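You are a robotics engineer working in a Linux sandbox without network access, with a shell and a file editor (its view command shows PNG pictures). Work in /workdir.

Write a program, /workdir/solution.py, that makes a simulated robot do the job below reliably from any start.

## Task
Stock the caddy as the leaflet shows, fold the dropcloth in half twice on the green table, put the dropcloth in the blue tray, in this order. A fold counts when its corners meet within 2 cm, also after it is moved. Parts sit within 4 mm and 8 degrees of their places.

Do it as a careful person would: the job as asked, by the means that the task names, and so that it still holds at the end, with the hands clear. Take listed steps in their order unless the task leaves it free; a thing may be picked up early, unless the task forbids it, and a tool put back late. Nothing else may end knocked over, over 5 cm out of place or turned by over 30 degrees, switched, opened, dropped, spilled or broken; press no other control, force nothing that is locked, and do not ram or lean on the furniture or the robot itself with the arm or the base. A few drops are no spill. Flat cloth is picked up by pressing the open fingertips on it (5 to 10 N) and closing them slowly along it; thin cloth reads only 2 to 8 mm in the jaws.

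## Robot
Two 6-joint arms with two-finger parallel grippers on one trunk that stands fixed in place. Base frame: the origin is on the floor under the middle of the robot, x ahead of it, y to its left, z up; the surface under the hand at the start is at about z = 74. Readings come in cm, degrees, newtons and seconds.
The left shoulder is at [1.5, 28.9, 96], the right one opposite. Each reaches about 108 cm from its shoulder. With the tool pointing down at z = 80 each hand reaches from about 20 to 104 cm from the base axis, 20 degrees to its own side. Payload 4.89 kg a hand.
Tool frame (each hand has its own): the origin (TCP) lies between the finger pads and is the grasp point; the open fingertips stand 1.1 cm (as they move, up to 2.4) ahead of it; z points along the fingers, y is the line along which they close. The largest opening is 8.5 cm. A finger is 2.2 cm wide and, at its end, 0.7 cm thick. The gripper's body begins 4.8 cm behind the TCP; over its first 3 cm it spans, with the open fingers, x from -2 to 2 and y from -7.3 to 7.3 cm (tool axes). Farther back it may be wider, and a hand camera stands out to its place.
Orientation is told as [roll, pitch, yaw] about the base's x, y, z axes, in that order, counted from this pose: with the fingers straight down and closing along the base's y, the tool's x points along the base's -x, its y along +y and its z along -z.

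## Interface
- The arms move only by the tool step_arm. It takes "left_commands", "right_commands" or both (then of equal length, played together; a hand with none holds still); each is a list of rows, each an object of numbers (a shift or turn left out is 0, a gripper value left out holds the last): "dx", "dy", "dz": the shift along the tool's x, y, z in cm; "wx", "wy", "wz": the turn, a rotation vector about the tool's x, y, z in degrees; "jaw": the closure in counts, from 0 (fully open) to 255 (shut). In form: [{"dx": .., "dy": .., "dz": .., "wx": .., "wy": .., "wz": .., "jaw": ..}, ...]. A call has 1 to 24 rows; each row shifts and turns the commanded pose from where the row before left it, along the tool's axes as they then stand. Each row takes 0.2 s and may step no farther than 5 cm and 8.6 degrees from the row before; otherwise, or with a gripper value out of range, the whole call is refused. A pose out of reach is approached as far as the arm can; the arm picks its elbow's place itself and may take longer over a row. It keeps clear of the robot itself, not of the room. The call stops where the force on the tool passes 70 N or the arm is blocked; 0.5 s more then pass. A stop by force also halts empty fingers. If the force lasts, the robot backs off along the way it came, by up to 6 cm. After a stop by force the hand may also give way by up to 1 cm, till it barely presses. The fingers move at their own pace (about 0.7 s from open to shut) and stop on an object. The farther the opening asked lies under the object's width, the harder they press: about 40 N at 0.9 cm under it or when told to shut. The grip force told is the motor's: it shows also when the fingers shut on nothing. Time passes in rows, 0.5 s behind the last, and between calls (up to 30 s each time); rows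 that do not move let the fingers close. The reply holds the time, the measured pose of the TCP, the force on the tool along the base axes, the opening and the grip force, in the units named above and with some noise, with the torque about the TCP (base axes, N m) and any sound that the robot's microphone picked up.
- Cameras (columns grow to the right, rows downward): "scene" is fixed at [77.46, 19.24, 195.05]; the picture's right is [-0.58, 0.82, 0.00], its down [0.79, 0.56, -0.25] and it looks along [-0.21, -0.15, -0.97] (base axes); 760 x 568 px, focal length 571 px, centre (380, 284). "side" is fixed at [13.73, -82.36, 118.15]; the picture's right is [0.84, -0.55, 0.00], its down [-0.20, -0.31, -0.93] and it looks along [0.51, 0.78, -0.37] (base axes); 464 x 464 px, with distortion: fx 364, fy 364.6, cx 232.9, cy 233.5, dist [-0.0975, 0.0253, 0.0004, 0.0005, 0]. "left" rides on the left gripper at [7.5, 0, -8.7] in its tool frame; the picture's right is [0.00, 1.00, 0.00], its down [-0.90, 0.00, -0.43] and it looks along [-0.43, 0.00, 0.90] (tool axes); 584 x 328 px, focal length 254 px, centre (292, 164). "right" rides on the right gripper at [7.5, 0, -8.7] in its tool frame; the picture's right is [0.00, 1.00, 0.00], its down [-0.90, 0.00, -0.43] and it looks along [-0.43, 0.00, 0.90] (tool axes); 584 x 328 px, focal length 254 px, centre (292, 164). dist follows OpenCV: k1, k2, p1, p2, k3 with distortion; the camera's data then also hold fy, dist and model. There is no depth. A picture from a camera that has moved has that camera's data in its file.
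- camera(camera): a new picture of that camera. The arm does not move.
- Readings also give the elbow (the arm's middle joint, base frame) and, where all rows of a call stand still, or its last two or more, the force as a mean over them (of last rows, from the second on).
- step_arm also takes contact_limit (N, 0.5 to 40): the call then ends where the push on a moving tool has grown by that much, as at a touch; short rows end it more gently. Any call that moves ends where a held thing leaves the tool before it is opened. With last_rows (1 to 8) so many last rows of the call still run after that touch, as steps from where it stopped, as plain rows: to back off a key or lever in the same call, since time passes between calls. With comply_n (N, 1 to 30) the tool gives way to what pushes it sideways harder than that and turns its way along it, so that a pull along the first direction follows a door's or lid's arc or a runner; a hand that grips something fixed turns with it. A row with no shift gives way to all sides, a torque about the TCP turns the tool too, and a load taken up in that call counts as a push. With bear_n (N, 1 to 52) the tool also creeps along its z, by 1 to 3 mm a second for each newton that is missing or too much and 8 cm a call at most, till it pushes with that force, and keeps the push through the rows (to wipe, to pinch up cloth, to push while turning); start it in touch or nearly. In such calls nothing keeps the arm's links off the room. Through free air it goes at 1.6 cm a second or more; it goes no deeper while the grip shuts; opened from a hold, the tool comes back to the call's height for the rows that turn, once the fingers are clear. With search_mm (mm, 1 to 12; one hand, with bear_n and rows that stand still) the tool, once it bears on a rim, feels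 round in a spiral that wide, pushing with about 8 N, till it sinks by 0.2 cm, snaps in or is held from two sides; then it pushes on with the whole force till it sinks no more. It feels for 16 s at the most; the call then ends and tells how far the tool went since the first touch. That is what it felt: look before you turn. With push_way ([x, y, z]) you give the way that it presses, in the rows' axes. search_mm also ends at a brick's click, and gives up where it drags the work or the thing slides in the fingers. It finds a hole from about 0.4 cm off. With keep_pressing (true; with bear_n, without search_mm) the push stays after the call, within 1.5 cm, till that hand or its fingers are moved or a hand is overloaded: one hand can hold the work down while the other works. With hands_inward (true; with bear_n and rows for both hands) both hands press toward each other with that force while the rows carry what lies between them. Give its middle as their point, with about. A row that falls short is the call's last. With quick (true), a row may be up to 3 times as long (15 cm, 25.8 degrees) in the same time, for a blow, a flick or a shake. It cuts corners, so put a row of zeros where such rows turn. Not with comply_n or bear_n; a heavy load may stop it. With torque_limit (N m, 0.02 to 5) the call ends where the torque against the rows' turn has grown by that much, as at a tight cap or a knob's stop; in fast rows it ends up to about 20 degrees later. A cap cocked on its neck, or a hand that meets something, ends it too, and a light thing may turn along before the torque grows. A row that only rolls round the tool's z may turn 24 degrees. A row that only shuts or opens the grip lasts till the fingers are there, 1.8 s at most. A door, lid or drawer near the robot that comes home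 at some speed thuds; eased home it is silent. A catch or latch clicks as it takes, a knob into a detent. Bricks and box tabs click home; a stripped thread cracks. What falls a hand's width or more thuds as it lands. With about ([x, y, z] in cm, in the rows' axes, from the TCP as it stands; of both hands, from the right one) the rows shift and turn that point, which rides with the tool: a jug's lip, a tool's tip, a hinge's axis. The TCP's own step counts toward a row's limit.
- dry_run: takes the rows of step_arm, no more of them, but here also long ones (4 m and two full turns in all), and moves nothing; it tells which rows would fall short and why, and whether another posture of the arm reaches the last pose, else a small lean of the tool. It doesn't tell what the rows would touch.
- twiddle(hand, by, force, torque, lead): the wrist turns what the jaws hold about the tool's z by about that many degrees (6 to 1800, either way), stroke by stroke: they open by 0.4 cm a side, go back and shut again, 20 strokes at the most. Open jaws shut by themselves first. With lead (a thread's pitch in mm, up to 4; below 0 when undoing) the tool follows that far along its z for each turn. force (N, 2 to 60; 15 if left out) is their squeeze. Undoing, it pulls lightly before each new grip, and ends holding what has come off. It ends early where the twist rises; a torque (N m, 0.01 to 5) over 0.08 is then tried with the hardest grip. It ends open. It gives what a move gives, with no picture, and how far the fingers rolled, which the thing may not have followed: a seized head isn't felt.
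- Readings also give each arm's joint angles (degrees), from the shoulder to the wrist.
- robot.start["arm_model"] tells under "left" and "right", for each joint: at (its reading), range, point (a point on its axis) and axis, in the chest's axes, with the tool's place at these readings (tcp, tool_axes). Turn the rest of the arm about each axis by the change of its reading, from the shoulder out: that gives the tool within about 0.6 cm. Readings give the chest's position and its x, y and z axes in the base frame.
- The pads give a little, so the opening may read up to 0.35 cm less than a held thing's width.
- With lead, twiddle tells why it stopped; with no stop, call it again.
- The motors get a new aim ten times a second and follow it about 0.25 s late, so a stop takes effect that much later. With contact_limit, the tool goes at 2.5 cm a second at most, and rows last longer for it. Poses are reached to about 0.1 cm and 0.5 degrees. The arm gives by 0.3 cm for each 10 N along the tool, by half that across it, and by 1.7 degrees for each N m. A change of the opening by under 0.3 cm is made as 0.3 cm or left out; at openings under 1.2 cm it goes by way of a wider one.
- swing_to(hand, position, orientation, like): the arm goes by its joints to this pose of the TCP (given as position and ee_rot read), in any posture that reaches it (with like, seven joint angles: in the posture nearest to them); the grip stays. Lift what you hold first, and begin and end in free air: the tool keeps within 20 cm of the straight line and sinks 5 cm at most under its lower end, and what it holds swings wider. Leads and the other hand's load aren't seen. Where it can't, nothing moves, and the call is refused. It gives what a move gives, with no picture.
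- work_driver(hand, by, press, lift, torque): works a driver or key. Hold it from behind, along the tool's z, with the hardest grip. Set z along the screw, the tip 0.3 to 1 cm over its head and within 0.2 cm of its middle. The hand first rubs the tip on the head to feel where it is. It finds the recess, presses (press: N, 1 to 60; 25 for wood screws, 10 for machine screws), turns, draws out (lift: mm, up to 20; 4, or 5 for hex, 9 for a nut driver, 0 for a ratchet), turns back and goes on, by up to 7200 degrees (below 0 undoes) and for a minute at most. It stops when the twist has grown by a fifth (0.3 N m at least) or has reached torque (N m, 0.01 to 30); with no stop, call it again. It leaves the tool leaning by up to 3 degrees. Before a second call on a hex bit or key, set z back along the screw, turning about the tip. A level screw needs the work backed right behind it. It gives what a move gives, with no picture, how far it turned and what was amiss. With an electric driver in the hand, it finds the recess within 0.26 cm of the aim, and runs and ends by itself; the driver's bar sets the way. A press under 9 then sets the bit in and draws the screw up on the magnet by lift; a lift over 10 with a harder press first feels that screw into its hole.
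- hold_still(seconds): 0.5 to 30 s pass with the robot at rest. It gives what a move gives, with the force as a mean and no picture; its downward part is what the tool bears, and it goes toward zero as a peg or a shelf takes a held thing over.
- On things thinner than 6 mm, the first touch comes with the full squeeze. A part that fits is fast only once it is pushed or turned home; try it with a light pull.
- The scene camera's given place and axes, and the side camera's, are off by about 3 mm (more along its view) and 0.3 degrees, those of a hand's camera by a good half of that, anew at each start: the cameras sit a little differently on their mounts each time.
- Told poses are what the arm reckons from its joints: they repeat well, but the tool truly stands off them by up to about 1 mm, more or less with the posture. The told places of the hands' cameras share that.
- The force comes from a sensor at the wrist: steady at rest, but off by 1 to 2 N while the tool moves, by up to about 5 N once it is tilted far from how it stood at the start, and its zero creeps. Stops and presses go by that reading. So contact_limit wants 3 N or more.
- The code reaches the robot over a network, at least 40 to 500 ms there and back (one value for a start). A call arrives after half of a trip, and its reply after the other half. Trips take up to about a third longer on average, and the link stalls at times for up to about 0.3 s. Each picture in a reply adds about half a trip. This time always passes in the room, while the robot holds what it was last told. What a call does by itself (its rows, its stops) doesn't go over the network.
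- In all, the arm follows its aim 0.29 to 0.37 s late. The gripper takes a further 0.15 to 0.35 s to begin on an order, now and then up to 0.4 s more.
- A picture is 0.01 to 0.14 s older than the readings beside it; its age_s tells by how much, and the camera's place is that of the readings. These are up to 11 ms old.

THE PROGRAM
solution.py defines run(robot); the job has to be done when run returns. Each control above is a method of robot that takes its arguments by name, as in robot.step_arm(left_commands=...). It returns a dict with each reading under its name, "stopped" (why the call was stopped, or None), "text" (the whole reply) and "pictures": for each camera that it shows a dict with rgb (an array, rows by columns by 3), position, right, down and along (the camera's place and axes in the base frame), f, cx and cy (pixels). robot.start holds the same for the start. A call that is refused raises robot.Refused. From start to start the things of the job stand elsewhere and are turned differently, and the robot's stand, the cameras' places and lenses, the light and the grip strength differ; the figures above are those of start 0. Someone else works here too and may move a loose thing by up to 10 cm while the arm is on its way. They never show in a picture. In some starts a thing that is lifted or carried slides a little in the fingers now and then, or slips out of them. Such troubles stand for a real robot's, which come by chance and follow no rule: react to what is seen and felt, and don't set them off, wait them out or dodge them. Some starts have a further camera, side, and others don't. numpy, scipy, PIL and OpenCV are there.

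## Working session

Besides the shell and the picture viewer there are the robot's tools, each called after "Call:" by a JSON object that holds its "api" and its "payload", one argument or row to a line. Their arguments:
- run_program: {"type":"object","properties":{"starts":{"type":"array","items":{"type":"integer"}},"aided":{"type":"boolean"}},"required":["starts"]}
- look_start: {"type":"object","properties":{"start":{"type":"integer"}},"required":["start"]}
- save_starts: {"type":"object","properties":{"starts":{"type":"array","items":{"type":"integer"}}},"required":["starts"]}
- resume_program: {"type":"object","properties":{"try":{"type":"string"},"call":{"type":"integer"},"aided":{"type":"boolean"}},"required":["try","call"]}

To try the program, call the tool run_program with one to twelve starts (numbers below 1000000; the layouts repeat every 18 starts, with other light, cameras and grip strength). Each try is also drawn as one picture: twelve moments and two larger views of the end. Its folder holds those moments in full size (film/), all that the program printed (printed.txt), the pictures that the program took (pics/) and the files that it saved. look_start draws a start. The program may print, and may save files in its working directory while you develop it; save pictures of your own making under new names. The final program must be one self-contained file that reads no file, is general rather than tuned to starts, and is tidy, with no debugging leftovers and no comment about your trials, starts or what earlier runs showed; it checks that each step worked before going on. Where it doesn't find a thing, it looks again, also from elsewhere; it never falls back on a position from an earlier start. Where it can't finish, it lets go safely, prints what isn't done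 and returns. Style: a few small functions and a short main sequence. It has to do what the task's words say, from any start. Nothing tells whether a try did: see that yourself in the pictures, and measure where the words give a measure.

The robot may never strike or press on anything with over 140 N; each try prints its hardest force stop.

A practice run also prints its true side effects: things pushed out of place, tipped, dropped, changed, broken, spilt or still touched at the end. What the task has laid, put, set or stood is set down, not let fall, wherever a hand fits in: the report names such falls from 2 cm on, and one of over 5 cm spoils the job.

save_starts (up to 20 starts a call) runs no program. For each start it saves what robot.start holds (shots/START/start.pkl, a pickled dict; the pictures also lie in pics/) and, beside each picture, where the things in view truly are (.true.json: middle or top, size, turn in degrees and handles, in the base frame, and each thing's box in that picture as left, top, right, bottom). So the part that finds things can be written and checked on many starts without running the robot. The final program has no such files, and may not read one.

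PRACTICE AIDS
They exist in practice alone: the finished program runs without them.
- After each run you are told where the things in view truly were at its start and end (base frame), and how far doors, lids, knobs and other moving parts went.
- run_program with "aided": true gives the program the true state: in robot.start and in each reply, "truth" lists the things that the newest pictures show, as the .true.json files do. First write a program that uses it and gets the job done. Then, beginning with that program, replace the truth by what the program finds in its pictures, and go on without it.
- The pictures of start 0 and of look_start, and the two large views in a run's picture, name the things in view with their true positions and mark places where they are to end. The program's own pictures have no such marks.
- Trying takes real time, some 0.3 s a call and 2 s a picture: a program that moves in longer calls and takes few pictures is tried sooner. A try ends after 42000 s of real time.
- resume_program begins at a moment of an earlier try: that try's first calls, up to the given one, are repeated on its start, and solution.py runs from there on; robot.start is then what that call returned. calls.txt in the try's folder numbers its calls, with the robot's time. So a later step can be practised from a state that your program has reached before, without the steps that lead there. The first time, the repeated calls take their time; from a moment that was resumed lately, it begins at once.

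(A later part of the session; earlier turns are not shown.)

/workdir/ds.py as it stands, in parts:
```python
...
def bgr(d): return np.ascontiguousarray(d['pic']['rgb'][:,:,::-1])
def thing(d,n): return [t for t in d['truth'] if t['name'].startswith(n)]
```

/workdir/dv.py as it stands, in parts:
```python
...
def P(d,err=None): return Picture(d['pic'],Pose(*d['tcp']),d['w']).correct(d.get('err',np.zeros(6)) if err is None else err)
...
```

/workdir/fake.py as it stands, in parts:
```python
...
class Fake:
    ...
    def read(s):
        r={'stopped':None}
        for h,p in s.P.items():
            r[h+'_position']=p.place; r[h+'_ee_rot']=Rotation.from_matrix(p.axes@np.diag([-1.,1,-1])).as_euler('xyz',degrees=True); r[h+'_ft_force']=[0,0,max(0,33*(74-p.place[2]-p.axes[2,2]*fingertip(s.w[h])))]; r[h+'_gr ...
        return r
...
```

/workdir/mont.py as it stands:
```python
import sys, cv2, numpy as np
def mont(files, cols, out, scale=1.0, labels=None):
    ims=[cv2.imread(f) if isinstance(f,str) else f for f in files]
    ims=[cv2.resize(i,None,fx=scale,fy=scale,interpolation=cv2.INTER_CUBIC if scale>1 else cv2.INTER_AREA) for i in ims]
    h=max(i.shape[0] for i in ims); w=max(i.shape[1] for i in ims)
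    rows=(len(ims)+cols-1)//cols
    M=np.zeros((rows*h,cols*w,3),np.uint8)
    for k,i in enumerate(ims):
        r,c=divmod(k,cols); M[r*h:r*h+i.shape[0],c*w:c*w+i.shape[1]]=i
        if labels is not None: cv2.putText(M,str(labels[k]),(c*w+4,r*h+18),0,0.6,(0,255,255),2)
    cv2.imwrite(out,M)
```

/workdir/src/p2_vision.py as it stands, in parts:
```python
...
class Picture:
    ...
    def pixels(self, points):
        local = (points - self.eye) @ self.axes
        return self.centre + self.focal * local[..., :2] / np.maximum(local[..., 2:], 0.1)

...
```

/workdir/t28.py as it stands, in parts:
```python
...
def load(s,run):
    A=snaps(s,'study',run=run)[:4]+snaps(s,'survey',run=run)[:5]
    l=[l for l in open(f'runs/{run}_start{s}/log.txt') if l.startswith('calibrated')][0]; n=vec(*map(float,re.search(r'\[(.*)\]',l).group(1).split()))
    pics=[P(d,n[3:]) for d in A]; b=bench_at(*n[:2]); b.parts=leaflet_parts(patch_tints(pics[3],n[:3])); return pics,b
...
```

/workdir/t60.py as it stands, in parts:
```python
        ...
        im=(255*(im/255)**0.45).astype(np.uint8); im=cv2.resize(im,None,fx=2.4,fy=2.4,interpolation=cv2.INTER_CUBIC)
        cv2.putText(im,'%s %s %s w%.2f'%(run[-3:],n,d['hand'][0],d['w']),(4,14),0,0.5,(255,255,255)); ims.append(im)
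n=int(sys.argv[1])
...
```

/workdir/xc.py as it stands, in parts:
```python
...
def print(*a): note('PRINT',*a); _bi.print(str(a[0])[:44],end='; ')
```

```bash
cd /workdir
grep -h "^FOLD\|^STATE [12]" runs/026*/log.txt runs/027*/log.txt runs/032*/log.txt | paste - - | awk '{print}' | sort -k2,2 -s | cut -c1-120; cat src/p4_stock.py | sed -n 72,357p
```

```text
FOLD 1 [25.41 25.42] [36.6 34.9] 0.55	STATE 1 False ERR1 1.10
FOLD 1 [25.3  25.34] [35.44 35.21] 0.38	STATE 1 True ERR1 0.71
FOLD 1 [25.56 25.85] [35.86 35.57] 0.33	STATE 1 True ERR1 0.93
FOLD 1 [25.31 26.94] [38.48 35.61] 2.71	STATE 1 False ERR1 5.04
FOLD 1 [26.79 25.32] [38.05 35.61] 2.41	STATE 1 False ERR1 4.86
FOLD 1 [25.16 25.47] [35.62 35.55] 0.43 apart 0.45	STATE 1 True ERR1 0.94
FOLD 1 [25.69 24.4 ] [33.68 34.78] 2.01 apart 0.88	STATE 1 False ERR1 2.41
FOLD 1 [25.48 25.56] [36.69 35.27] 1.41 apart 1.34	STATE 1 False ERR1 2.79
FOLD 1 [25.49 25.38] [35.86 35.58] 0.52 apart 0.60	STATE 1 True ERR1 0.71
FOLD 1 [25.16 25.48] [36.18 35.25] 0.51 apart 0.82	STATE 1 True ERR1 0.46
FOLD 1 [25.73 25.8 ] [35.59 35.4 ] 0.64 apart 1.11	STATE 1 True ERR1 1.72
FOLD 1 [25.63 25.58] [35.83 35.44] 0.48 apart 0.83	STATE 1 True ERR1 1.47
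FOLD 1 [25.04 25.94] [36.62 35.06] 1.34 apart 1.78	STATE 1 False ERR1 3.54
FOLD 1 [25.74 25.72] [35.84 35.57] 0.53 apart 1.04	STATE 1 True ERR1 1.06
FOLD 1 [25.4 25.4] [35.95 36.02] 0.39 apart 0.54	STATE 1 True ERR1 0.73
FOLD 1 [25.53 25.71] [36.07 35.34] 0.64 apart 1.09	STATE 1 True ERR1 0.86
FOLD 1 [24.92 25.85] [37.61 35.72] 1.85 apart 2.43	STATE 1 False ERR1 3.73
FOLD 1 [25.34 25.52] [35.79 35.48] 0.48 apart 0.61	STATE 1 True ERR1 0.88
FOLD 1 [25.35 25.41] [35.82 35.75] 0.40 apart 0.45	STATE 1 True ERR1 0.84
FOLD 2 [17.47 18.11] [25.61 25.6 ] 0.39	STATE 2 True ERR2 0.99
FOLD 2 [17.58 18.28] [25.66 25.74] 0.35	STATE 2 True ERR2 0.99
FOLD 2 [17.46 18.31] [25.82 25.59] 0.36	STATE 2 True ERR2 0.99
FOLD 2 [17.41 18.2 ] [25.62 25.66] 0.31	STATE 2 True ERR2 0.99
FOLD 2 [17.45 18.32] [25.82 25.53] 0.40	STATE 2 True ERR2 0.99
FOLD 2 [17.5  18.19] [25.6 25.6] 0.40	STATE 2 True ERR2 0.99
FOLD 2 [17.49 17.97] [25.6 25.6] 0.40	STATE 2 True ERR2 0.99
FOLD 2 [17.54 18.2 ] [25.6 25.6] 0.40	STATE 2 True ERR2 0.99
FOLD 2 [17.42 17.95] [25.57 25.7 ] 0.40	STATE 2 True ERR2 0.99
FOLD 2 [17.6  18.27] [25.6 25.6] 0.40	STATE 2 True ERR2 0.99
FOLD 2 [17.55 18.29] [25.78 25.57] 0.39	STATE 2 True ERR2 0.99
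FOLD 2 [17.54 18.23] [25.61 25.6 ] 0.40	STATE 2 True ERR2 0.99
FOLD 2 [17.39 18.25] [25.59 25.7 ] 0.40	STATE 2 True ERR2 0.99
FOLD 2 [17.66 18.27] [25.6 25.6] 0.40	STATE 2 True ERR2 0.99
FOLD 2 [17.38 18.23] [25.61 25.69] 0.40	STATE 2 True ERR2 0.99
FOLD 2 [17.45 18.28] [25.59 25.71] 0.40	STATE 2 True ERR2 0.99
FOLD 2 [17.45 18.24] [25.81 25.58] 0.38	STATE 2 True ERR2 0.99
FOLD 2 [17.54 18.26] [25.76 25.69] 0.32	STATE 2 True ERR2 0.99
FOLD 2 [17.54 18.28] [25.79 25.57] 0.40	STATE 2 True ERR2 0.99
FOLD 2 [17.36 18.21] [25.65 25.7 ] 0.34	STATE 2 True ERR2 0.99
FOLD 2 [17.44 18.13] [25.66 25.59] 0.40	STATE 2 True ERR2 0.99
FOLD 2 [17.96 18.15] [25.98 25.95] 0.31	STATE 2 True ERR2 1.42
FOLD 2 [17.32 18.7 ] [25.42 26.11] 0.60 apart 2.09	STATE 2 False ERR2 1.42
FOLD 2 [30.33 14.75] [30.38 28.8 ] 3.11 apart 25.84	STATE 2 False ERR2 26.93
FOLD 2 [33.91 15.28] [36.97 26.66] 5.00 apart 34.51	STATE 2 False ERR2 28.94
FOLD 2 [17.97 17.98] [25.39 25.82] 0.31 apart 0.66	STATE 2 True ERR2 1.14
FOLD 2 [32.11 12.06] [31.35 28.71] 4.01 apart 29.53	STATE 2 False ERR2 23.23
FOLD 2 [26.38 16.79] [32.88 25.81] 6.26 apart 19.00	STATE 2 False ERR2 24.76
FOLD 2 [27.44 14.96] [29.97 25.96] 4.43 apart 20.10	STATE 2 False ERR2 28.08
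FOLD 2 [28.6  17.26] [36.   24.89] 5.74 apart 24.34	STATE 2 False ERR2 24.33
FOLD 2 [29.64 16.02] [27.76 29.98] 3.45 apart 24.09	STATE 2 False ERR2 26.21
FOLD 2 [29.07 14.32] [30.93 36.34] 7.30 apart 23.50	STATE 2 False ERR2 24.78
FOLD 2 [ 17.8  19.0] [ 26.4  25.8] 0.56 apart 2.84	STATE 2 False ERR2 1.35

def rise(arms, hand, height=CARRY + 4.5):
    """Lift a hand over the things on the table; near an end of its reach it is drawn toward the middle."""
    if arms.aim[hand].place[2] < height - 0.5:
        inward = vec(unit(SHOULDER[hand] + (50, 0) - arms.aim[hand].place[:2]), 0)
        poses = [shifted(at_height(arms.aim[hand], height), inward * draw) for draw in (0, 4, 9)]
        arms.move(hand, next((pose for pose in poses if arms.reaches({hand: [pose]})), poses[0]), step=3)


def study_bench(arms):
    """Find the caddy, calibrate the right camera on it, then find the furniture and the parts."""
    for eye in ((42, -35), (58, -35), (45, -10), (35, -55), (45, 15)):
        first = arms.view(RIGHT, vec(*eye, TABLE + 48), width=1.5)
        caddy = find_caddy([first], vec(*eye) + (8, 0), (28, 32))
        if caddy is not None:
            break
    else:
        raise Setback("the caddy was not found")
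    views = ((-3, -4, 30, 70, 15), (-3, 4, 30, -70, 15), (-5, 0, 34, 0, 20))
    close = [arms.view(RIGHT, vec(caddy[:2] + (x, y), TABLE + z), yaw, pitch) for x, y, z, yaw, pitch in views]
    wide = survey_views(arms, caddy)
    caddy, arms.camera_error[RIGHT] = calibrate([first, wide[0], *close], caddy)
    pictures = [picture.correct(arms.camera_error[RIGHT]) for picture in [first, *close, *wide]]
    bench = Bench(caddy, *find_furniture(pictures, caddy), leaflet_parts(patch_tints(close[-1], caddy)))
    note("bench", bench.caddy, bench.corner - caddy[:2], bench.shelf - caddy[:2])
    find_parts(pictures, bench)
    return bench


def find_parts(pictures, bench):
    """Note where each part that is not yet seated stands."""
    low, high = bench.corner + (2.6, -1), vec(bench.shelf[0] + 2, bench.caddy[1] + 45)
    for part in bench.parts:
        part.pose = None
    for part in bench.parts:
        if not part.seated:
            others = bench.part_solids()
            found = find_standing(pictures, part, (low + high) / 2, (high - low) / 2, 0.2)
            part.pose = next((pose for pose in found if gap(pose.place + (0, 0, 2), others) > 1), None)


def survey(arms, bench):
    pictures = survey_views(arms, bench.caddy)
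    locate_caddy(pictures[0], bench, bench.part_solids())
    find_parts(pictures, bench)


def locate_caddy(picture, bench, solids):
    caddy, quality = fit_caddy([picture], bench.caddy, solids)
    note("caddy", caddy, quality)
    if quality < 0.6:
        caddy = find_caddy([picture], bench.caddy[:2], (13, 13))
    if caddy is None:
        raise Setback("the caddy is not where it was")
    bench.caddy = caddy


def locate_part(arms, part):
    """Measure a part from close above."""
    if part.pose is None:
        raise Setback("it was not found")
    rise(arms, RIGHT)
    picture = arms.view(RIGHT, vec(part.pose.place[:2] - (8, 0), TABLE + 26.5), 0, 0, part.shape.width + 1.4)
    found = find_standing([picture], part, part.pose.place[:2], (1.5, 1.5), 0.1)
    if not found:
        raise Setback("it is no longer where it was")
    part.pose = found[0]


def grasp_poses(shape, pose, lean):
    """Tool poses that would hold a standing part, each with a cost for being awkward or off the wanted lean."""
    yaws, offsets, rolls = range(-120, 121, 15), (0,), (0,)
    if shape is BLOCK:
        yaws = [wrap(heading(pose.axes[:, 0]) + flip) for flip in (0, 180)]
        offsets, rolls = (0, -1.5, 1.5, -3, 3, -3.8, 3.8), (0, -7, 7)
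    sides = (-4.38, 4.38) if shape is TAPE else (0,)
    pitches = (0, -15, 15, -30, 30, -45, 45, -60, 60)
    for yaw, pitch, roll, offset, side, share in product(yaws, pitches, rolls, offsets, sides, (1, 0.7)):
        axes = tool_axes(yaw, pitch, roll)
        pad = pose.place + placed(vec(offset, side, shape.height - shape.depth * share + 1), (0, 0), yaw)
        cost = abs(yaw) / 400 + abs(offset) / 15 + abs(pitch - lean) / 50 + 0.5 * bool(pitch - lean or roll) + 0.7 * (1 - share)
        yield cost, Pose(pad - axes[:, 2] * (fingertip(shape.width) - 1), axes)


def check_grasp(bench, part, tool):
    """The way to and from a grasp, and the least room that the hand and the part have on it."""
    shape, solids = part.shape, bench.solids(part)
    hand = spread_out(tool, hand_points(shape.width + 1.4))
    body = hand[(hand - tool.place) @ tool.axes[:, 2] < -5]
    back = -6 * tool.axes[:, 2]
    over = back + (0, 0, max(0, CARRY - hand[:, 2].min() - back[2]))
    room = min(gap(hand, solids).min(), gap(body, [solid_of(shape, part.pose)]).min(), forearm_room(RIGHT, tool, solids),
               *(gap(hand + back + (over - back) * share, solids).min() for share in (0, 0.3, 0.6)))
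    rim = spread_out(part.pose, shape.top[:, 0])
    overlap = rim[:, 0].max() - bench.shelf[0] + 1.2 if rim[:, 1].min() < bench.shelf[1] + 23.5 else 0
    exits = [vec(0, 0, 0.4)]
    if overlap > 0:
        exits = [vec(-overlap, overlap * slant, 0.4) for slant in (0, -0.6, 0.6, -1.2, 1.2, -2, 2)]
    both = np.concatenate([hand, rim])
    rooms = [min(gap(both + way + (0, 0, lift), solids).min() for lift in (0, 3, 6)) for way in exits]
    best = int(np.argmax(np.minimum(rooms, 0.8)))
    return min(room, rooms[best]), Grasp(tool, shifted(tool, back), shifted(tool, over), exits[best])


def plan_grasp(arms, bench, part, lean=0):
    """The least awkward grasp that has room and is in reach, or None."""
    rated = []
    for cost, tool in sorted(grasp_poses(part.shape, part.pose, lean), key=lambda entry: entry[0]):
        if len(rated) > 6 and max(entry[0] for entry in rated) > 1.1 - cost:
            break
        room, grasp = check_grasp(bench, part, tool)
        if room > 0.25:
            rated.append((min(room, 1.1) - cost, room, grasp))
    for _, room, grasp in sorted(rated, key=lambda entry: -entry[0])[:25]:
        if arms.reaches({RIGHT: [grasp.over, grasp.hover, grasp.tool, shifted(grasp.tool, grasp.exit + (0, 0, CARRY - TABLE))]}):
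            note("grasp", part.name, room, grasp.tool.place, grasp.tool.axes[:, 2], heading(-grasp.tool.axes[:, 0]), grasp.exit)
            return grasp
    return None


def holds(arms, part):
    return abs(arms.width(RIGHT) - part.shape.width) < 0.4 and arms.squeeze(RIGHT) > 4


def pick_up(arms, part, grasp):
    """Take a part and lift it over the others; its pose in the tool frame goes into part.held."""
    shape = part.shape
    arms.move(RIGHT, grasp.over, width=shape.width + 1.4)
    if arms.feel(RIGHT, grasp.hover, grasp.tool):
        guesses = [shifted(part.pose, vec(shift, 0)) for shift in around(0.4)]
        pose, quality = best_fit([arms.look(RIGHT)], shape, guesses, STANDING)
        note("before closing", pose.place - part.pose.place, quality)
        if quality > FAIR_FIT - 0.1 and norm(pose.place - part.pose.place) < 0.6:
            arms.grip([RIGHT], shape.width - (0.4 if shape is TAPE else 0.7))
    if not holds(arms, part):
        arms.grip([RIGHT], shape.width + 1.4)
        arms.move(RIGHT, grasp.hover, grasp.over, step=1.5)
        raise Setback("the fingers did not get hold of it")
    part.held, part.pose = relative(grasp.tool, part.pose), None
    out = shifted(grasp.tool, grasp.exit)
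    up = shifted(out, (0, 0, CARRY - TABLE - grasp.exit[2]))
    arms.move(RIGHT, out, out, up, up, step=(0.8, 1, 3, 1))


def carrying(held, pose):
    """The tool pose that brings a held part to this pose."""
    return compose(pose, relative(held, Pose(np.zeros(3), np.eye(3))))


def plan_release(arms, bench, part, spot, turns):
    """Of the part's possible turns at a spot, the one that leaves the hand most room; None if there is none."""
    hand, solids, rated = hand_points(part.shape.width + 0.8), bench.solids(part), []
    for angle in turns:
        tool = carrying(part.held, Pose(spot.place, spot.axes @ spin(angle)))
        room = min(gap(spread_out(tool, hand), solids).min(), forearm_room(RIGHT, tool, solids))
        if room > 0.05:
            rated.append((min(room, 0.7) - abs(wrap(heading(tool.axes[:, 1]) - 90)) / 100, angle, tool))
    for _, angle, tool in sorted(rated, key=lambda entry: -entry[0])[:12]:
        if arms.reaches({RIGHT: [shifted(tool, (0, 0, CARRY - spot.place[2])), tool]}):
            return angle
    return None


def measure_held(arms, bench, part):
    """Measure the part in the fingers and the caddy under it in one picture."""
    if not holds(arms, part):
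        raise Setback("it slipped out of the fingers")
    picture = arms.look(RIGHT)
    held, quality = find_in_hand(picture, part.shape, part.held)
    note("held", held.place - part.held.place, turn_between(part.held.axes, held.axes), quality)
    if quality > FAIR_FIT:
        part.held = held
    locate_caddy(picture, bench, bench.part_solids() + [solid_of(part.shape, compose(picture.tool, part.held))])


def insert(arms, bench, part):
    """Lower the held part into its seat; tells whether it went in."""
    turns = (0, 180) if part.shape is BLOCK else range(0, 360, 5)
    angle = plan_release(arms, bench, part, bench.in_caddy(part.seat, CADDY_FLOOR), turns)
    if angle is None:
        return False

    def tool(xy, z):
        spot = bench.in_caddy(xy, z)
        return carrying(part.held, Pose(spot.place, spot.axes @ spin(angle)))

    for shift in [vec(0, 0), *around(0.14)[:5]]:
        arms.move(RIGHT, tool((WELL_X, part.seat[1]), CARRY), step=4)
        measure_held(arms, bench, part)
        above, start = tool(part.seat + shift, CARRY), tool(part.seat + shift, part.rim + 0.7)
        arms.move(RIGHT, above, above, start, step=2.5)
        error = vec((compose(arms.pose(RIGHT), part.held).place - compose(start, part.held).place)[:2], 0)
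        end = shifted(tool(part.seat + shift, CADDY_FLOOR - 0.7), -error)
        arms.feel(RIGHT, shifted(start, -error), end, limit=5, step=0.3)
        foot = compose(arms.pose(RIGHT), part.held).place[2]
        note("insert", part.name, shift, error, foot)
        if holds(arms, part) and foot < (part.rim + 0.35 if part.shape is TAPE else CADDY_FLOOR + 0.8):
            return True
        arms.move(RIGHT, above, above, step=2)
    return False


def let_go(arms, part):
    arms.grip([RIGHT], part.shape.width + 0.8)
    part.held = None
    clear = shifted(arms.aim[RIGHT], -6 * arms.aim[RIGHT].axes[:, 2])
    arms.move(RIGHT, clear, at_height(clear, max(clear.place[2], CARRY + 4.5)), step=(2, 3))


def set_aside(arms, bench, part):
    """Stand the held part on the roomiest free spot of the table."""
    spots = level_grid(bench.caddy[:2] + (13, 12), (14, 18), TABLE + 2, 2).reshape(-1, 3)
    shelf = Solid(bench.shelf + (7, 0), 0, vec(10, 24), 0, TABLE, SHELF_TOP)
    cloth_side = Solid(bench.caddy[:2] + (0, 56), 0, vec(60, 30), 0, TABLE, SHELF_TOP)
    room = gap(spots, bench.caddy_solids()[1:] + bench.part_solids(part) + [shelf, cloth_side]
               + [bench.caddy_solids()[0]._replace(top=SHELF_TOP)])
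    for index in np.argsort(-room)[:40]:
        spot = Pose(vec(spots[index, :2], TABLE), np.eye(3))
        angle = plan_release(arms, bench, part, spot, (0, 180) if part.shape is BLOCK else range(0, 360, 15))
        if angle is not None:
            down = carrying(part.held, Pose(spot.place, spin(angle)))
            above = shifted(down, (0, 0, CARRY - TABLE))
            arms.move(RIGHT, at_height(arms.aim[RIGHT], max(arms.aim[RIGHT].place[2], above.place[2])), above, above,
                      shifted(down, (0, 0, 2.5)), step=3)
            arms.feel(RIGHT, shifted(down, (0, 0, -0.3)), limit=4, step=0.3)
            part.pose = Pose(spot.place, spin(angle))
            return let_go(arms, part)
    raise Unfinished(f"there is no room to put the {part.name} down")


def is_seated(pictures, bench, part):
    seat = bench.in_caddy(part.seat, CADDY_FLOOR)
    pose, quality = fit_part(pictures, part.shape, seat, (0.3, 0.3, 0.2, 1, 1, 2), bench.part_solids(part))
    note("seated?", part.name, pose.place - seat.place, quality)
    return quality > 0.42 and norm(pose.place - seat.place) < 0.7


def make_room(arms, bench, part):
    """Move the nearest loose neighbour of a part out of the way."""
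    others = [other for other in bench.parts if other.pose and other is not part]
    for other in sorted(others, key=lambda other: norm(other.pose.place - part.pose.place))[:2]:
        locate_part(arms, other)
        grasp = plan_grasp(arms, bench, other)
        if grasp:
            pick_up(arms, other, grasp)
            return set_aside(arms, bench, other)
    raise Setback("there is no room to take hold of it")


def advance(arms, bench, part):
    """Bring a part into its seat, or at least a step nearer to that."""
    locate_part(arms, part)
    upright = Pose(bench.in_caddy(part.seat, CADDY_FLOOR + part.shape.height - part.shape.depth + 1).place, tool_axes())
    lean = 0 if arms.reaches({RIGHT: [at_height(upright, CARRY), upright]}) else 15
    grasp = plan_grasp(arms, bench, part, lean)
    if grasp is None:
        return make_room(arms, bench, part)
    pick_up(arms, part, grasp)
    if grasp.tool.axes[2, 2] > -toward(lean + 2)[0] or not insert(arms, bench, part):
        return set_aside(arms, bench, part)
    let_go(arms, part)
    part.seated = is_seated([arms.look(RIGHT)], bench, part)


def recover(arms, bench):
    """After a setback: put down what is held and look the table over again."""
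    for part in bench.parts:
        if part.held and holds(arms, part):
            set_aside(arms, bench, part)
        part.held = None
    survey(arms, bench)


def stock_caddy(arms, bench):
    for part in bench.parts:
        for _ in range(7):
            try:
                advance(arms, bench, part)
            except Setback as setback:
                print(f"{part.name}: {setback}")
                recover(arms, bench)
            if part.seated:
                break
        else:
            raise Unfinished(f"the {part.name} is not in the caddy")
```

```bash
cd /workdir; cat src/p2_vision.py src/p3_parts.py; cat dv.py ds.py
```

```text
# ---------------------------------------------------------------- pictures

PRIOR_WEIGHT = 2.0


class Picture:
    """A picture from a hand's camera, with the fingers masked out."""

    def __init__(self, data, tool, width):
        self.rgb = np.asarray(data["rgb"], np.float32)
        self.tool = tool
        self.told = Pose(vec(*data["position"]), np.array([data[k] for k in ("right", "down", "along")]).T)
        self.focal, self.centre = data["f"], vec(data["cx"], data["cy"])
        self.correct(np.zeros(6))
        self.free = np.ones(self.rgb.shape[:2], np.uint8)
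        for finger in spread_out(tool, finger_sections(width)):
            for pair in zip(finger, finger[1:]):
                self.hide(np.concatenate(pair))
        self.free = cv2.erode(self.free, np.ones((11, 11), np.uint8))

    def hide(self, corners):
        """Mask out a convex body."""
        cv2.fillConvexPoly(self.free, cv2.convexHull(self.pixels(corners).clip(-2e4, 2e4).astype(np.int32)), 0)

    def correct(self, error):
        """Allow for the camera's shift and turn on its mount."""
        self.eye = self.told.place + self.told.axes @ error[:3]
        self.axes = self.told.axes @ turn(error[3:])
        return self

    def pixels(self, points):
        local = (points - self.eye) @ self.axes
        return self.centre + self.focal * local[..., :2] / np.maximum(local[..., 2:], 0.1)

    def shows(self, points, solids=()):
        """Which points are in the picture and hidden neither by the fingers nor by the solids."""
        seen = sample(self.free, self.pixels(points), cv2.BORDER_CONSTANT) > 0
        if solids:
            sight = points[:, None] + unit(self.eye - points)[:, None] * np.arange(0.6, 16, 0.4)[:, None]
            seen &= gap(sight, solids).min(1) > 0.15
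        return seen

    def colours(self, points):
        return sample(self.rgb, self.pixels(points))


def sample(image, pixels, border=cv2.BORDER_REPLICATE):
    grid = (pixels - 0.5).reshape(len(pixels), -1, 2).astype(np.float32)
    values = cv2.remap(image, grid, None, cv2.INTER_LINEAR, borderMode=border)
    return values.reshape(pixels.shape[:-1] + image.shape[2:])


def level_grid(centre, half, z, cell):
    """Points of a level grid; its rows run along x and its columns along y."""
    x, y = (c + np.arange(-h, h + cell / 2, cell) for c, h in zip(centre, half))
    return np.stack(np.meshgrid(x, y, [z], indexing="ij"), -1)[:, :, 0]


def edge_directions(picture, grid):
    """The doubled direction of the colour edges on a grid, as complex numbers no longer than 1."""
    image = np.log(cv2.GaussianBlur(picture.rgb, (0, 0), 0.8) + 12)
    view = sample(image, picture.pixels(grid))
    slope = np.gradient(view, axis=0) + 1j * np.gradient(view, axis=1)
    energy = (np.abs(slope) ** 2).sum(-1)
    seen = picture.shows(grid)
    noise = 12 * np.median(energy[seen]) if seen.any() else 1
    return seen * (slope ** 2).sum(-1) / (energy + noise + 1e-9), seen.astype(np.float32)


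def match_level(pictures, grid, outline, yaws):
    """For each yaw and grid point: how many pieces of a level outline lie on edges, and how many are seen."""
    cell = grid[1, 0, 0] - grid[0, 0, 0]
    field, cover = map(sum, zip(*(edge_directions(picture, grid) for picture in pictures)))
    size = int(norm(outline[..., :2]).max() / cell) + 1
    sums = []
    for yaw in yaws:
        edges = placed(outline, (0, 0), yaw)
        along = unit(edges[:, 1] - edges[:, 0]) @ (1, 1j, 0)
        kernel = np.zeros((2 * size + 1,) * 2, complex)
        kernel[tuple(np.round(edges[:, 0, :2].T / cell).astype(int) + size)] = -along ** 2
        sums.append((correlate(field.real, kernel.real) + correlate(field.imag, kernel.imag),
                     np.maximum(correlate(cover, np.abs(kernel)), 0.7 * np.abs(kernel).sum())))
    return np.array(sums)


def correlate(image, kernel):
    return cv2.filter2D(image.astype(np.float32), -1, kernel.astype(np.float32), borderType=cv2.BORDER_CONSTANT)


def best_matches(pictures, centre, half, cell, outline, yaws=(0,), count=1):
    """The best separate places in a region for an outline made of level edges, as (score, xy, yaw)."""
    grid = level_grid(centre, np.add(half, norm(outline[..., :2]).max()), 0, cell)
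    levels = np.round(outline[:, 0, 2] * 2)
    sums = sum(match_level(pictures, grid + vec(0, 0, part[:, 0, 2].mean()), part, yaws)
               for part in (outline[levels == level] for level in set(levels)))
    scores = sums[:, 0] / sums[:, 1]
    score = np.where((np.abs(grid[..., :2] - centre) <= half).all(-1), scores.max(0), -1)
    matches = []
    for _ in range(count):
        peak = np.unravel_index(score.argmax(), score.shape)
        matches.append((score[peak], grid[peak][:2], yaws[scores.argmax(0)[peak]]))
        score[norm(grid - grid[peak]) < 1.5] = -1
    return matches


def nearest_edges(picture, edges, reach):
    """For each edge piece: the colour edge across it in the picture, its normal and its weight."""
    pixels = picture.pixels(edges)
    along = unit(pixels[:, 1] - pixels[:, 0])
    normal = along @ [[0, 1], [-1, 0]]
    steps = np.arange(-reach - 1.5, reach + 1.6, 0.5)
    strip = normal[:, None, None] * steps[:, None, None] + along[:, None, None] * vec(-2, -1, 0, 1, 2)[:, None]
    profile = sample(picture.rgb, pixels[:, :1, None] + strip).mean(2)
    slope, steps = norm(profile[:, 4:] - profile[:, :-4]), steps[2:-2]
    before, middle, after = slope[:, :-2], slope[:, 1:-1], slope[:, 2:]
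    peaks = middle * (middle >= np.maximum(before, after)) * np.exp(-(steps[1:-1] / reach) ** 2)
    best = np.arange(len(edges)), peaks.argmax(1)
    offset = steps[1:-1][best[1]] + 0.25 * ((after - before) / (2 * middle - before - after + 1e-6))[best].clip(-1, 1)
    weight = (peaks[best] > 0) * middle[best] ** 2 / (middle[best] ** 2 + 8 ** 2)
    return pixels[:, 0] + normal * offset[:, None], normal, weight


def fit_edges(model, guess, spread, solids=(), reaches=(5, 3, 2)):
    """Fit the numbers of model(numbers) -> [(picture, edge pieces)] to the pictures' edges.

    Returns the numbers and the share of the visible edge pieces that agree with them.
    """
    numbers = np.array(guess, float)

    def misfits(trial):
        return np.concatenate([((picture.pixels(edges[seen, 0]) - target) * normal).sum(1)
                               for (picture, edges), (seen, target, normal, _) in zip(model(trial), found)])

    for reach in reaches:
        found = []
        for picture, edges in model(numbers):
            seen = picture.shows(edges[:, 0], solids)
            found.append((seen, *(values[seen] for values in nearest_edges(picture, edges, reach))))
        weight = np.concatenate([entry[3] for entry in found])
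        if len(weight) < 15:
            return numbers, 0.0
        for _ in range(4):
            misfit = misfits(numbers)
            slopes = np.transpose([(misfits(numbers + step) - misfit) * 100 for step in np.diag(spread) / 100])
            trust = weight / (1 + (misfit * 4 / reach) ** 2)
            curvature = slopes.T * trust @ slopes + np.eye(len(numbers)) * PRIOR_WEIGHT
            pull = slopes.T * trust @ misfit + (numbers - guess) / spread * PRIOR_WEIGHT
            numbers = numbers - np.linalg.solve(curvature, pull) * spread
    return numbers, float(np.mean(weight * (np.abs(misfits(numbers)) < 1.2)))


# ---------------------------------------------------------------- the caddy and its parts

Shape = namedtuple("Shape", "half radius height top spots tolerance width depth")

POT = Shape((0, 0), 2.17, 5.8, np.concatenate([ring(1.81, 5.84), ring(2.19, 5.78)]), ring(1.2, 5.8),
            (0.22, 0.22, 2.5), 4.48, 2.2)
SLEEVE = Shape((0, 0), 1.745, 10, np.concatenate([ring(1.74, 10), ring(0.44, 9.83, count=12)]), ring(1.1, 10),
               (0.32, 0.4, 2.5), 3.5, 3.6)
BOTTLE = Shape((0, 0), 1.78, 10, ring(1.055, 10), ring(0.6, 10), (0.4, 0.8, 9), 3.5, 4.8)
TAPE = Shape((0, 0), 5.0, 3.6, np.concatenate([ring(5, 3.6, count=72), ring(3.8, 3.6)]), ring(4.45, 3.6),
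             (0.25, 0.25, 2.5), 1.24, 1.7)
BLOCK = Shape((4.62, 1.24), 0, 6.6, frame(4.62, 1.24, 6.56), frame(3.5, 0.6, 6.6), (0.1, 0.12, 1.2), 2.5, 3.0)

WELL_X, WELLS_Y = -4.6, (9.6, 3.2, -3.2, -9.6)
HUB, SLOT, PEGS = (4.0, 0.0), (3.8, -10.0), ((6.8, 9.81), (1.0, 9.81))
CADDY_FLOOR, CADDY_TOP = TABLE + 0.9, TABLE + 3.0
SHELF_TOP = TABLE + 10.0
GOOD_FIT, FAIR_FIT = 0.8, 0.52
STANDING = (1, 1, 0.01, 0.03, 0.03, 5)
CADDY_FRONT = np.concatenate([frame(0.81, 2.6, CADDY_TOP, -8.13, y) for y in WELLS_Y]
                             + [ring(2.3, CADDY_TOP, WELL_X, y, 32) for y in WELLS_Y]
                             + [frame(3.8, 13.02, CADDY_TOP, -5.41)])
CADDY_EDGES = np.concatenate([CADDY_FRONT, ring(3.62, TABLE + 2.35, *HUB), ring(1.95, TABLE + 2.35, *HUB, 32),
                              line((9.2, -7, CADDY_FLOOR), (9.2, 13, CADDY_FLOOR)),
                              line((-1, 13, CADDY_FLOOR), (9.2, 13, CADDY_FLOOR))])


def tint(colour):
    """Redness, blueness and brightness of a colour, on a log scale."""
    red, green, blue = np.log(np.moveaxis(colour, -1, 0) + 4)
    return np.stack([red - green, blue - green, (red + green + blue) / 3], -1)


def patch_tints(picture, caddy):
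    """The tints of the colour patches in front of the wells."""
    spots = [placed(frame(0.4, 2, CADDY_TOP, -8.13, y)[:, 0], caddy[:2], caddy[2]) for y in WELLS_Y]
    return tint(np.array([np.median(picture.colours(points), axis=0) for points in spots]))


def outline(shape, eye):
    """The edges of a part that can be seen from eye, all in the part's own frame."""
    body = 7.6 if shape is BOTTLE else 4.2 if shape is POT else shape.height
    if shape is BLOCK:
        foot = frame(*shape.half, 0.05)
        corners = [vec(4.6, 1.16) * sign for sign in product((-1, 1), repeat=2)]
        corners = [corner for corner in corners if ((eye[:2] - corner) * corner > 0).any()]
    else:
        foot = ring(shape.radius, 0.05, count=72)
        aside = np.degrees(np.arccos(min(1, shape.radius / norm(eye[:2]))))
        corners = [shape.radius * toward(heading(eye) + side * aside) for side in (-1, 1) if aside]
    outward = (foot[:, 1] - foot[:, 0])[:, [1, 0]] * (1, -1)
    foot = foot[(outward * (eye - foot[:, 0])[:, :2]).sum(1) > 0]
    return np.concatenate([shape.top, foot] + [line((*c, 0), (*c, body)) for c in corners])


def fit_part(pictures, shape, pose, spread, solids=()):
    """Refine a part's pose (the middle of its foot, and its axes); returns it with the fit's quality.

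    The spread allows for shifts and turns along the tool's axes and for a squeeze between its fingers.
    """
    outlines = [outline(shape, (picture.eye - pose.place) @ pose.axes) for picture in pictures]
    tcp, (_, across, _) = pictures[0].tool.place, pictures[0].tool.axes.T
    axes = pictures[0].tool.axes if len(spread) > 6 else np.eye(3)
    pivot = tcp if len(spread) > 6 else pose.place

    def moved(numbers):
        rotation = turn(axes @ numbers[3:6])
        return Pose(pivot + axes @ numbers[:3] + rotation @ (pose.place - pivot), rotation @ pose.axes)

    def model(numbers):
        trial = moved(numbers)
        shapes = [spread_out(trial, edges) for edges in outlines]
        return [(picture, edges - numbers[6:].sum() * ((edges - tcp) @ across)[..., None] * across)
                for picture, edges in zip(pictures, shapes)]

    guess = vec(np.zeros(6), spread[6:])
    numbers, quality = fit_edges(model, guess, vec(*spread), solids, (7, 5, 3, 2))
    return moved(numbers), quality


def best_fit(pictures, shape, poses, spread, solids=()):
    """Fit a part from the first guess and, unless that fit is clearly good, from all the others too."""
    best = fit_part(pictures, shape, poses[0], spread, solids)
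    if best[1] > GOOD_FIT:
        return best
    other = max((fit_part(pictures, shape, pose, spread, solids) for pose in poses[1:]), key=lambda fit: fit[1])
    return other if other[1] > best[1] + 0.04 else best


def has_colour(pictures, part, pose):
    """Whether the top of a thing at this pose has the part's colour rather than that of one like it."""
    spots = spread_out(pose, part.shape.spots[:, 0])
    colours = np.concatenate([picture.colours(spots)[picture.shows(spots)] for picture in pictures])
    if len(colours) < 8:
        return False
    colour = np.median(colours, axis=0)
    misses = norm((tint(colour) - [part.tint, *part.rivals]) / part.shape.tolerance)
    glare = colour.max() > 235
    return misses[0] < (2.6 if glare else 1.15) and misses[0] == misses.min()


def find_standing(pictures, part, centre, half, cell):
    """Poses at which such a part stands upright in a region, the best first."""
    shape, found = part.shape, []
    yaws = range(-90, 90, 4) if shape is BLOCK else (0,)
    for score, xy, yaw in best_matches(pictures, centre, half, cell, shape.top + (0, 0, TABLE), yaws, 70):
        poses = [Pose(vec(xy + shift, TABLE), spin(yaw)) for shift in around(0.45)]
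        if score > 0.2 and len(found) < 12 and has_colour(pictures, part, poses[0]):
            pose, quality = best_fit(pictures, shape, poses, STANDING)
            found.append((score + quality, Pose(vec(pose.place[:2], TABLE), spin(heading(pose.axes[:, 0])))))
    note("found", part.name, [(round(score, 2), pose.place[:2]) for score, pose in found[:3]])
    return [pose for score, pose in sorted(found, key=lambda entry: -entry[0]) if score > 1]


def around(distance):
    return [vec(0, 0)] + [distance * toward(angle) for angle in (0, 180, 90, 270, 45, 225, 135, 315)]


def find_in_hand(picture, shape, held):
    """A held part's pose in the tool frame, starting from its last known one, and the fit's quality."""
    tool = picture.tool
    guesses = [Pose(turn([0, lean, 0]) @ held.place + (shift, 0, slide), turn([0, lean, 0]) @ held.axes)
               for lean, shift in ((0, 0), (0, -0.5), (0, 0.5), (-8, 0), (8, 0), (-16, 0), (16, 0))
               for slide in (0, 0.5, 1, 1.5, 2, 2.5)]
    spread = (0.2, 0.05, 0.15, 0.3, 1, 2 if shape is TAPE else 0.3, 0.06 if shape is TAPE else 1e-4)
    pose, quality = best_fit([picture], shape, [compose(tool, guess) for guess in guesses], spread)
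    return relative(tool, pose), quality


def find_caddy(pictures, centre, half):
    """The caddy's x, y and yaw in a region, or None."""
    score, xy, yaw = best_matches(pictures, centre, half, 0.2, CADDY_FRONT, range(-45, 46, 3))[0]
    caddy, quality = fit_caddy(pictures, vec(xy, yaw))
    note("caddy found", score, caddy, quality)
    return caddy if quality > 0.6 else None


def fit_caddy(pictures, caddy, solids=()):
    def model(numbers):
        return [(picture, placed(CADDY_EDGES, numbers[:2], numbers[2])) for picture in pictures]

    return fit_edges(model, caddy, vec(1, 1, 3), solids, (7, 5, 3, 2))


def calibrate(pictures, caddy):
    """The caddy's pose and how the camera sits on its mount, from views of the caddy from several sides."""
    def model(numbers):
        return [(picture.correct(numbers[3:]), placed(CADDY_EDGES, numbers[:2], numbers[2])) for picture in pictures]

    spread = vec(1, 1, 3, 0.2, 0.2, 0.2, 0.3, 0.3, 0.3)
    numbers, quality = fit_edges(model, vec(caddy, np.zeros(6)), spread, (), (7, 5, 3, 2))
    note("calibrated", numbers, quality)
    if quality < 0.65:
        raise Setback("the views of the caddy do not agree")
    return numbers[:3], numbers[3:]


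def find_furniture(pictures, caddy):
    """The table's near right corner and the middle of the leaflet shelf's front edge."""
    corner = np.concatenate([line((0, 0, TABLE), (0, 50, TABLE)), line((0, 0, TABLE), (35, 0, TABLE))])
    table = best_matches(pictures, caddy[:2] + (-19, -24), (9, 11), 0.25, corner)[0][1]
    grid = level_grid(table + (48, 23), (8, 14), SHELF_TOP - 1.8, 0.2)
    brightness = np.ma.masked_array([tint(picture.colours(grid))[..., 2] for picture in pictures],
                                    [~picture.shows(grid) for picture in pictures])
    out_of_shade = np.ma.median(brightness[:, 4:] - brightness[:, :-4], axis=(0, 2))
    front = grid[out_of_shade.argmax(), 0, 0]
    ends = np.concatenate([line((0, 22.4, SHELF_TOP), (3.5, 22.4, SHELF_TOP), 0.2),
                           line((0, -22.4, SHELF_TOP), (2, -22.4, SHELF_TOP), 0.2),
                           line((0, 20.4, SHELF_TOP), (0, 22.4, SHELF_TOP), 0.2)])
    return table, best_matches(pictures, vec(front, table[1] + 23), (0.08, 10), 0.15, ends)[0][1]
import glob
def note(*a): pass
for f in sorted(glob.glob('/workdir/src/p[1-8]*.py')): exec(compile(open(f).read(),f,'exec'))
from ds import *
from mont import mont
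import time
np.set_printoptions(precision=2,suppress=True,linewidth=200)
def P(d,err=None): return Picture(d['pic'],Pose(*d['tcp']),d['w']).correct(d.get('err',np.zeros(6)) if err is None else err)
def draw(pic,edges,solids=(),gain=1,s=2,col=(0,0,255),im=None):
    if im is None: im=cv2.resize((np.clip(pic.rgb[:,:,::-1]*gain/255,0,1)**0.7*255).astype(np.uint8),None,fx=s,fy=s,interpolation=cv2.INTER_CUBIC)
    for u,v in pic.pixels(edges[pic.shows(edges[:,0],solids),0]): cv2.circle(im,(int(u*s*16-8),int(v*s*16-8)),10,col,-1,cv2.LINE_AA,4)
    return im
def bench_at(cx,cy): return Bench(vec(cx,cy,0),vec(cx-13.4,cy-19.9),vec(cx+35.8,cy+3),[])
def show_sheet(pics,bench,sheet=None,c=None,half=(30,36),cell=0.15,marks=()):
    grid=level_grid(bench.corner+(30,62),half,TABLE+0.2,cell)
    acc=np.zeros(grid.shape); n=np.zeros(grid.shape[:2])
    for p in pics:
        s=p.shows(grid); acc+=p.colours(grid)*s[...,None]; n+=s
    im=np.ascontiguousarray((acc/np.maximum(n,1)[...,None]).astype(np.uint8)[:,:,::-1])
    px=lambda xy:tuple(int(v) for v in ((xy[:2]-grid[0,0,:2])/cell)[::-1])
    if sheet:
        for q in sheet.outline[::3]: cv2.circle(im,px(q),0,(0,0,255))
        for t in sheet.tips: cv2.line(im,px(t.xy),px(t.xy+3*t.inward),(255,0,0),1); cv2.putText(im,'%d'%(t.quality*100),px(t.xy-2*t.inward),0,0.4,(0,255,255))
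        cv2.putText(im,'%d %s'%(sheet.area,sheet.whole),(4,14),0,0.45,(255,255,255))
    if c is not None:
        for k,q in enumerate(c): cv2.circle(im,px(vec(*q)),3,(255,0,255),1)
    for q in marks: cv2.circle(im,px(vec(*q)),6,(0,255,0),2)
    return im
import pickle,glob,numpy as np,cv2
def snaps(start,tag='',run='007'):
    out=[]
    for f in sorted(glob.glob(f'runs/{run}_start{start}/snap*_{tag}*.pkl')):
        d=pickle.load(open(f,'rb')); d['file']=f; p=d['pic']
        d['pic']={k:(np.array(v,float) if isinstance(v,(list,tuple)) else v) for k,v in p.items()}; out.append(d)
    return out
def bgr(d): return np.ascontiguousarray(d['pic']['rgb'][:,:,::-1])
def thing(d,n): return [t for t in d['truth'] if t['name'].startswith(n)]
```

```bash
cd /workdir; grep -n -m1 -B14 -A14 "PRINT sanding" runs/027_start130/log.txt | cut -c1-230; echo; grep "PRINT" runs/027_start140/log.txt | head -3; grep -n -m1 -B6 "PRINT" runs/027_start140/log.txt | cut -c1-200; echo; grep -n -m1 -B8 "PRINT" runs/016_start69/log.txt | cut -c1-200; echo; grep -n -m1 -B8 "PRINT" runs/014_start53/log.txt | cut -c1-200; for r in 014 015 016 017 026 027; do cat runs/${r}_*/log.txt | grep "^PRINT" | grep -v dropcloth; done | cut -c1-80 | sort | uniq -c | sort -rn
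```

```text
33-  snap 10 locate_part r
34-found sanding block ((1.55 [ 72.49 -36.07]) (0.95 [ 71.82 -37.41]) (0.64 [ 71.22 -35.43]))
35-  > locate_part r 1 [72.05, -36.26, 92.54] [-0.2, -0.1, 0.1] F [-0.1, -0.1, -0.4] w 3.92 0.0 t 86.4 478 
36-  > locate_part r 2 [64.68, -37.74, 91.76] [-0.2, -0.2, 0.1] F [0.3, -0.8, 0.0] w 4.91 0.2 t 87.7 481 
37-  snap 11 locate_part r
38-found roller sleeve ((1.66 [ 65.22 -37.63]))
39-grasp roller sleeve 3.03 [ 65.22 -37.63  82.74] [ 0.  0. -1.] -0.00 [0.  0.  0.4]
40-  > pick_up r 1 [65.21, -37.6, 90.24] [-0.2, -0.1, 0.1] F [0.2, -0.5, 0.1] w 4.91 0.1 t 89.1 486 
41-  > pick_up r 18 [65.24, -37.62, 82.75] [-0.2, -0.1, 0.1] F [0.2, -0.3, 0.1] w 4.91 0.0 t 93.5 497 
42-  snap 12 pick_up r
43-before closing [-0.03  0.03 -0.  ] 0.94
44-  > pick_up r 1 [65.23, -37.62, 82.75] [-0.2, -0.1, 0.1] F [0.2, -0.6, 0.5] w 3.44 33.9 t 95.9 504 
45-  > pick_up r 8 [65.21, -37.62, 96.79] [-0.2, 0.0, 0.1] F [0.5, -0.2, -0.3] w 3.44 33.9 t 98.3 513 
46-  > set_aside r 8 [64.09, -31.94, 85.33] [-0.2, 0.2, 1.2] F [0.0, -0.5, 0.1] w 2.84 0.1 t 100.8 521 stopped in row 8 (right hand): the held thing left the tool; the commanded pose is now the measured one
47:PRINT sanding block: stopped in row 8 (right hand): the held thing left the tool; the commanded pose is now the measured one
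48-  > survey_views r 3 [64.09, -31.87, 92.52] [-0.2, 0.1, 1.2] F [0.2, -0.2, 0.1] w 2.84 0.0 t 102.3 525 
49-  > survey_views r 5 [45.55, -23.94, 101.27] [0.0, 17.7, 0.2] F [-0.2, -0.2, -0.1] w 1.55 0.1 t 104.2 531 
50-  snap 13 survey_views r
51-  > survey_views r 5 [48.04, -2.94, 103.57] [0.1, 14.9, 0.1] F [-0.5, -1.1, 0.2] w 1.55 0.0 t 106.4 537 
52-  snap 14 survey_views r
53-  > survey_views r 4 [62.99, -5.98, 104.03] [0.0, 10.1, 0.1] F [0.1, 0.6, -0.4] w 1.55 0.1 t 108.2 542 
54-  snap 15 survey_views r
55-  > survey_views r 5 [62.97, -23.93, 103.98] [0.1, 10.0, 0.0] F [-0.2, -0.5, 0.2] w 1.55 0.0 t 110.2 548 
56-  snap 16 survey_views r
57-  > survey_views r 4 [66.66, -37.0, 98.85] [0.3, 12.2, 0.1] F [-0.3, -0.1, -0.3] w 1.55 0.1 t 112.0 554 
58-  snap 17 survey_views r
59-caddy [ 38.98 -27.93  -0.26] 0.93
60-found sanding block ((1.06 [ 29.61 -33.5 ]) (1.03 [ 29.6  -31.88]) (1.49 [ 72.82 -36.32]))
61-found tape roll ((1.78 [69.43 -6.05]))

PRINT tape roll: the fingers did not get hold of it
PRINT tape roll: it was not found
PRINT tape roll: it was not found
58-  > pick_up r 24 [81.58, -20.45, 79.98] [-0.1, 0.5, -0.3] F [0.0, 0.1, -0.1] w 2.61 0.0 t 111.0 574 
59-  > pick_up r 3 [81.47, -20.42, 78.86] [0.2, -0.2, 0.2] F [-0.5, -0.2, -0.4] w 2.61 0.2 t 112.5 578 
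60-  snap 15 pick_up r
61-before closing [ 0.13 -0.07 -0.  ] 0.12
62-  > pick_up r 1 [81.47, -20.42, 78.87] [0.2, -0.2, 0.2] F [-0.4, 0.0, -0.5] w 2.61 0.1 t 114.1 584 
63-  > pick_up r 9 [81.39, -20.41, 90.45] [0.2, -0.2, 0.2] F [-0.4, 0.3, -0.7] w 2.61 0.1 t 117.1 591 
64:PRINT tape roll: the fingers did not get hold of it

68-caddy [ 38.95 -47.93   0.02] 0.93
69-  > insert r 10 [40.5, -51.5, 81.45] [0.1, 0.3, -36.6] F [-0.4, 0.0, -0.6] w 1.23 19.0 t 90.3 283 
70-  > insert r 11 [40.45, -51.46, 80.73] [0.4, 0.3, -36.5] F [0.1, -0.2, -0.6] w 1.23 18.9 t 92.2 290 stopped in row 6 (right hand): the force on the tool changed by as much as was asked; the command
71-insert tape roll [0. 0.] [ 0.05 -0.06  0.  ] 76.43
72-  > let_go r 1 [40.46, -51.46, 80.74] [-0.2, 0.1, -36.5] F [0.2, -0.1, -0.1] w 1.99 0.0 t 94.0 295 
73-  > let_go r 6 [40.46, -51.45, 92.55] [0.0, 0.3, -36.5] F [-0.4, 0.3, -0.6] w 1.99 0.0 t 96.0 299 
74-  snap 17 advance r
75-seated? tape roll [ 0.04  0.15 -0.07] 0.95
76:PRINT filler bottle: it was not found

142-grasp sample pot 2.79 [ 62.25 -37.09  79.84] [ 0.  0. -1.] -0.00 [0.  0.  0.4]
143-  > pick_up r 1 [62.18, -37.13, 89.9] [-0.1, 0.2, 0.0] F [0.0, -0.5, 0.1] w 5.91 0.1 t 199.5 609 
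144-  > pick_up r 24 [62.14, -37.12, 79.75] [-0.1, 0.1, 0.0] F [-0.1, -0.1, 0.4] w 5.91 0.0 t 205.4 622 
145-  snap 31 pick_up r
146-before closing [-0.03  0.03 -0.  ] 0.84
147-  > pick_up r 1 [62.14, -37.12, 79.78] [-0.1, 0.1, 0.0] F [-0.2, -0.1, 0.6] w 4.47 18.8 t 208.0 630 
148-  > pick_up r 8 [62.18, -37.14, 93.75] [-0.1, 0.1, 0.0] F [0.4, 0.2, -1.2] w 4.47 18.8 t 210.6 639 
149-  > insert r 7 [47.34, -28.21, 93.85] [0.2, 0.0, 0.4] F [-0.2, -0.4, 0.2] w 3.57 0.0 t 212.9 646 stopped in row 5 (right hand): the held thing left the tool; the commanded pose is now the measured
150:PRINT sample pot: stopped in row 5 (right hand): the held thing left the tool; the commanded pose is now the measured one
     33 PRINT opening the cloth: there is no way to do it within reach
     15 PRINT opening the cloth: the next corner does not show
     10 PRINT sanding block: it was not found
      8 PRINT sample pot: it was not found
      8 PRINT filler bottle: it was not found
      7 PRINT roller sleeve: it was not found
      7 PRINT opening the cloth: there is no room to handle the cloth
      6 PRINT tape roll: it was not found
      5 PRINT tape roll: the fingers did not get hold of it
      5 PRINT sample pot: the fingers did not get hold of it
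      5 PRINT opening the cloth: the cloth is not in the fingers
      4 PRINT sanding block: it is no longer where it was
      4 PRINT sample pot: stopped in row 7 (right hand): the held thing left the tool; t
      2 PRINT opening the cloth: the lower half of the cloth does not lie flat
      2 PRINT opening the cloth: the fingers did not get hold of the cloth
      2 PRINT opening the cloth: the cloth does not lie where it was drawn
      1 PRINT the tape roll is not in the caddy
      1 PRINT the roller sleeve is not in the caddy
      1 PRINT tape roll: stopped in row 9 (right hand): the held thing left the tool; th
      1 PRINT sanding block: stopped in row 8 (right hand): the held thing left the tool
      1 PRINT sample pot: stopped in row 8 (right hand): the held thing left the tool; t
      1 PRINT sample pot: stopped in row 6 (right hand): the held thing left the tool; t
      1 PRINT sample pot: stopped in row 5 (right hand): the held thing left the tool; t
      1 PRINT roller sleeve: stopped in row 7 (right hand): the held thing left the tool
      1 PRINT opening the cloth: there is no room to lay the cloth down
      1 PRINT opening the cloth: the cloth slipped out of the fingers
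      1 PRINT opening the cloth: stopped in row 19 (right hand): the force on the tool p
      1 PRINT filler bottle: stopped in row 7 (right hand): the held thing left the tool
```

```bash
cd /workdir; ls runs/027_start130 | grep -v snap; python3 - <<'E'
exec(open('dv.py').read())
ims=[]
for run,ns,name in (('016_start69',(19,20,21,22),'wall filler'),('027_start140',(17,19,20,21),'painter tape'),('027_start130',(13,15,16,17),'mini roller'),('014_start53',(32,34,35,36),'')):
    for n in ns:
        f=glob.glob(f'runs/{run}/snap{n:03d}*.pkl')[0]; d=pickle.load(open(f,'rb')); im=bgr(d); p=P(d)
        im=(255*(im/255)**0.7).astype(np.uint8)
        for t in (thing(d,name) if name and d['truth'] else []):
            u,v=p.pixels(np.array(t['middle'],float)); cv2.circle(im,(int(u),int(v)),3,(255,0,255),1)
            if n==ns[-2]: print(run,t)
        cv2.putText(im,'%s %s %s'%(run[-3:],n,d['tag']),(4,14),0,0.5,(255,255,255)); ims.append(cv2.resize(im,None,fx=.8,fy=.8,interpolation=cv2.INTER_AREA))
cv2.imwrite('v/a.png',np.vstack([np.hstack(ims[i:i+4]) for i in range(0,len(ims),4)]))
E
grep "^bench\|found filler" runs/016_start69/log.txt | head -4;  grep "^bench\|found tape" runs/027_start140/log.txt | head -5
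```

```text
calls.txt
film
film.png
log.txt
pics
printed.txt
solution.py
bench [ 38.93 -47.94   0.02] [-13.4 -19.9] [35.92  3.  ]
found filler bottle ()
found filler bottle ()
found filler bottle ()
bench [ 48.89 -32.95   0.03] [-13.4 -19.9] [35.87  3.  ]
found tape roll ((1.75 [ 81.56 -24.75]))
found tape roll ((1.75 [ 81.47 -24.77]))
found tape roll ((0.59 [ 85.8  -29.98]))
found tape roll ((0.52 [ 86.11 -29.87]))Traceback (most recent call last):
  File "<stdin>", line 8, in <module>
KeyError: 'middle'
```

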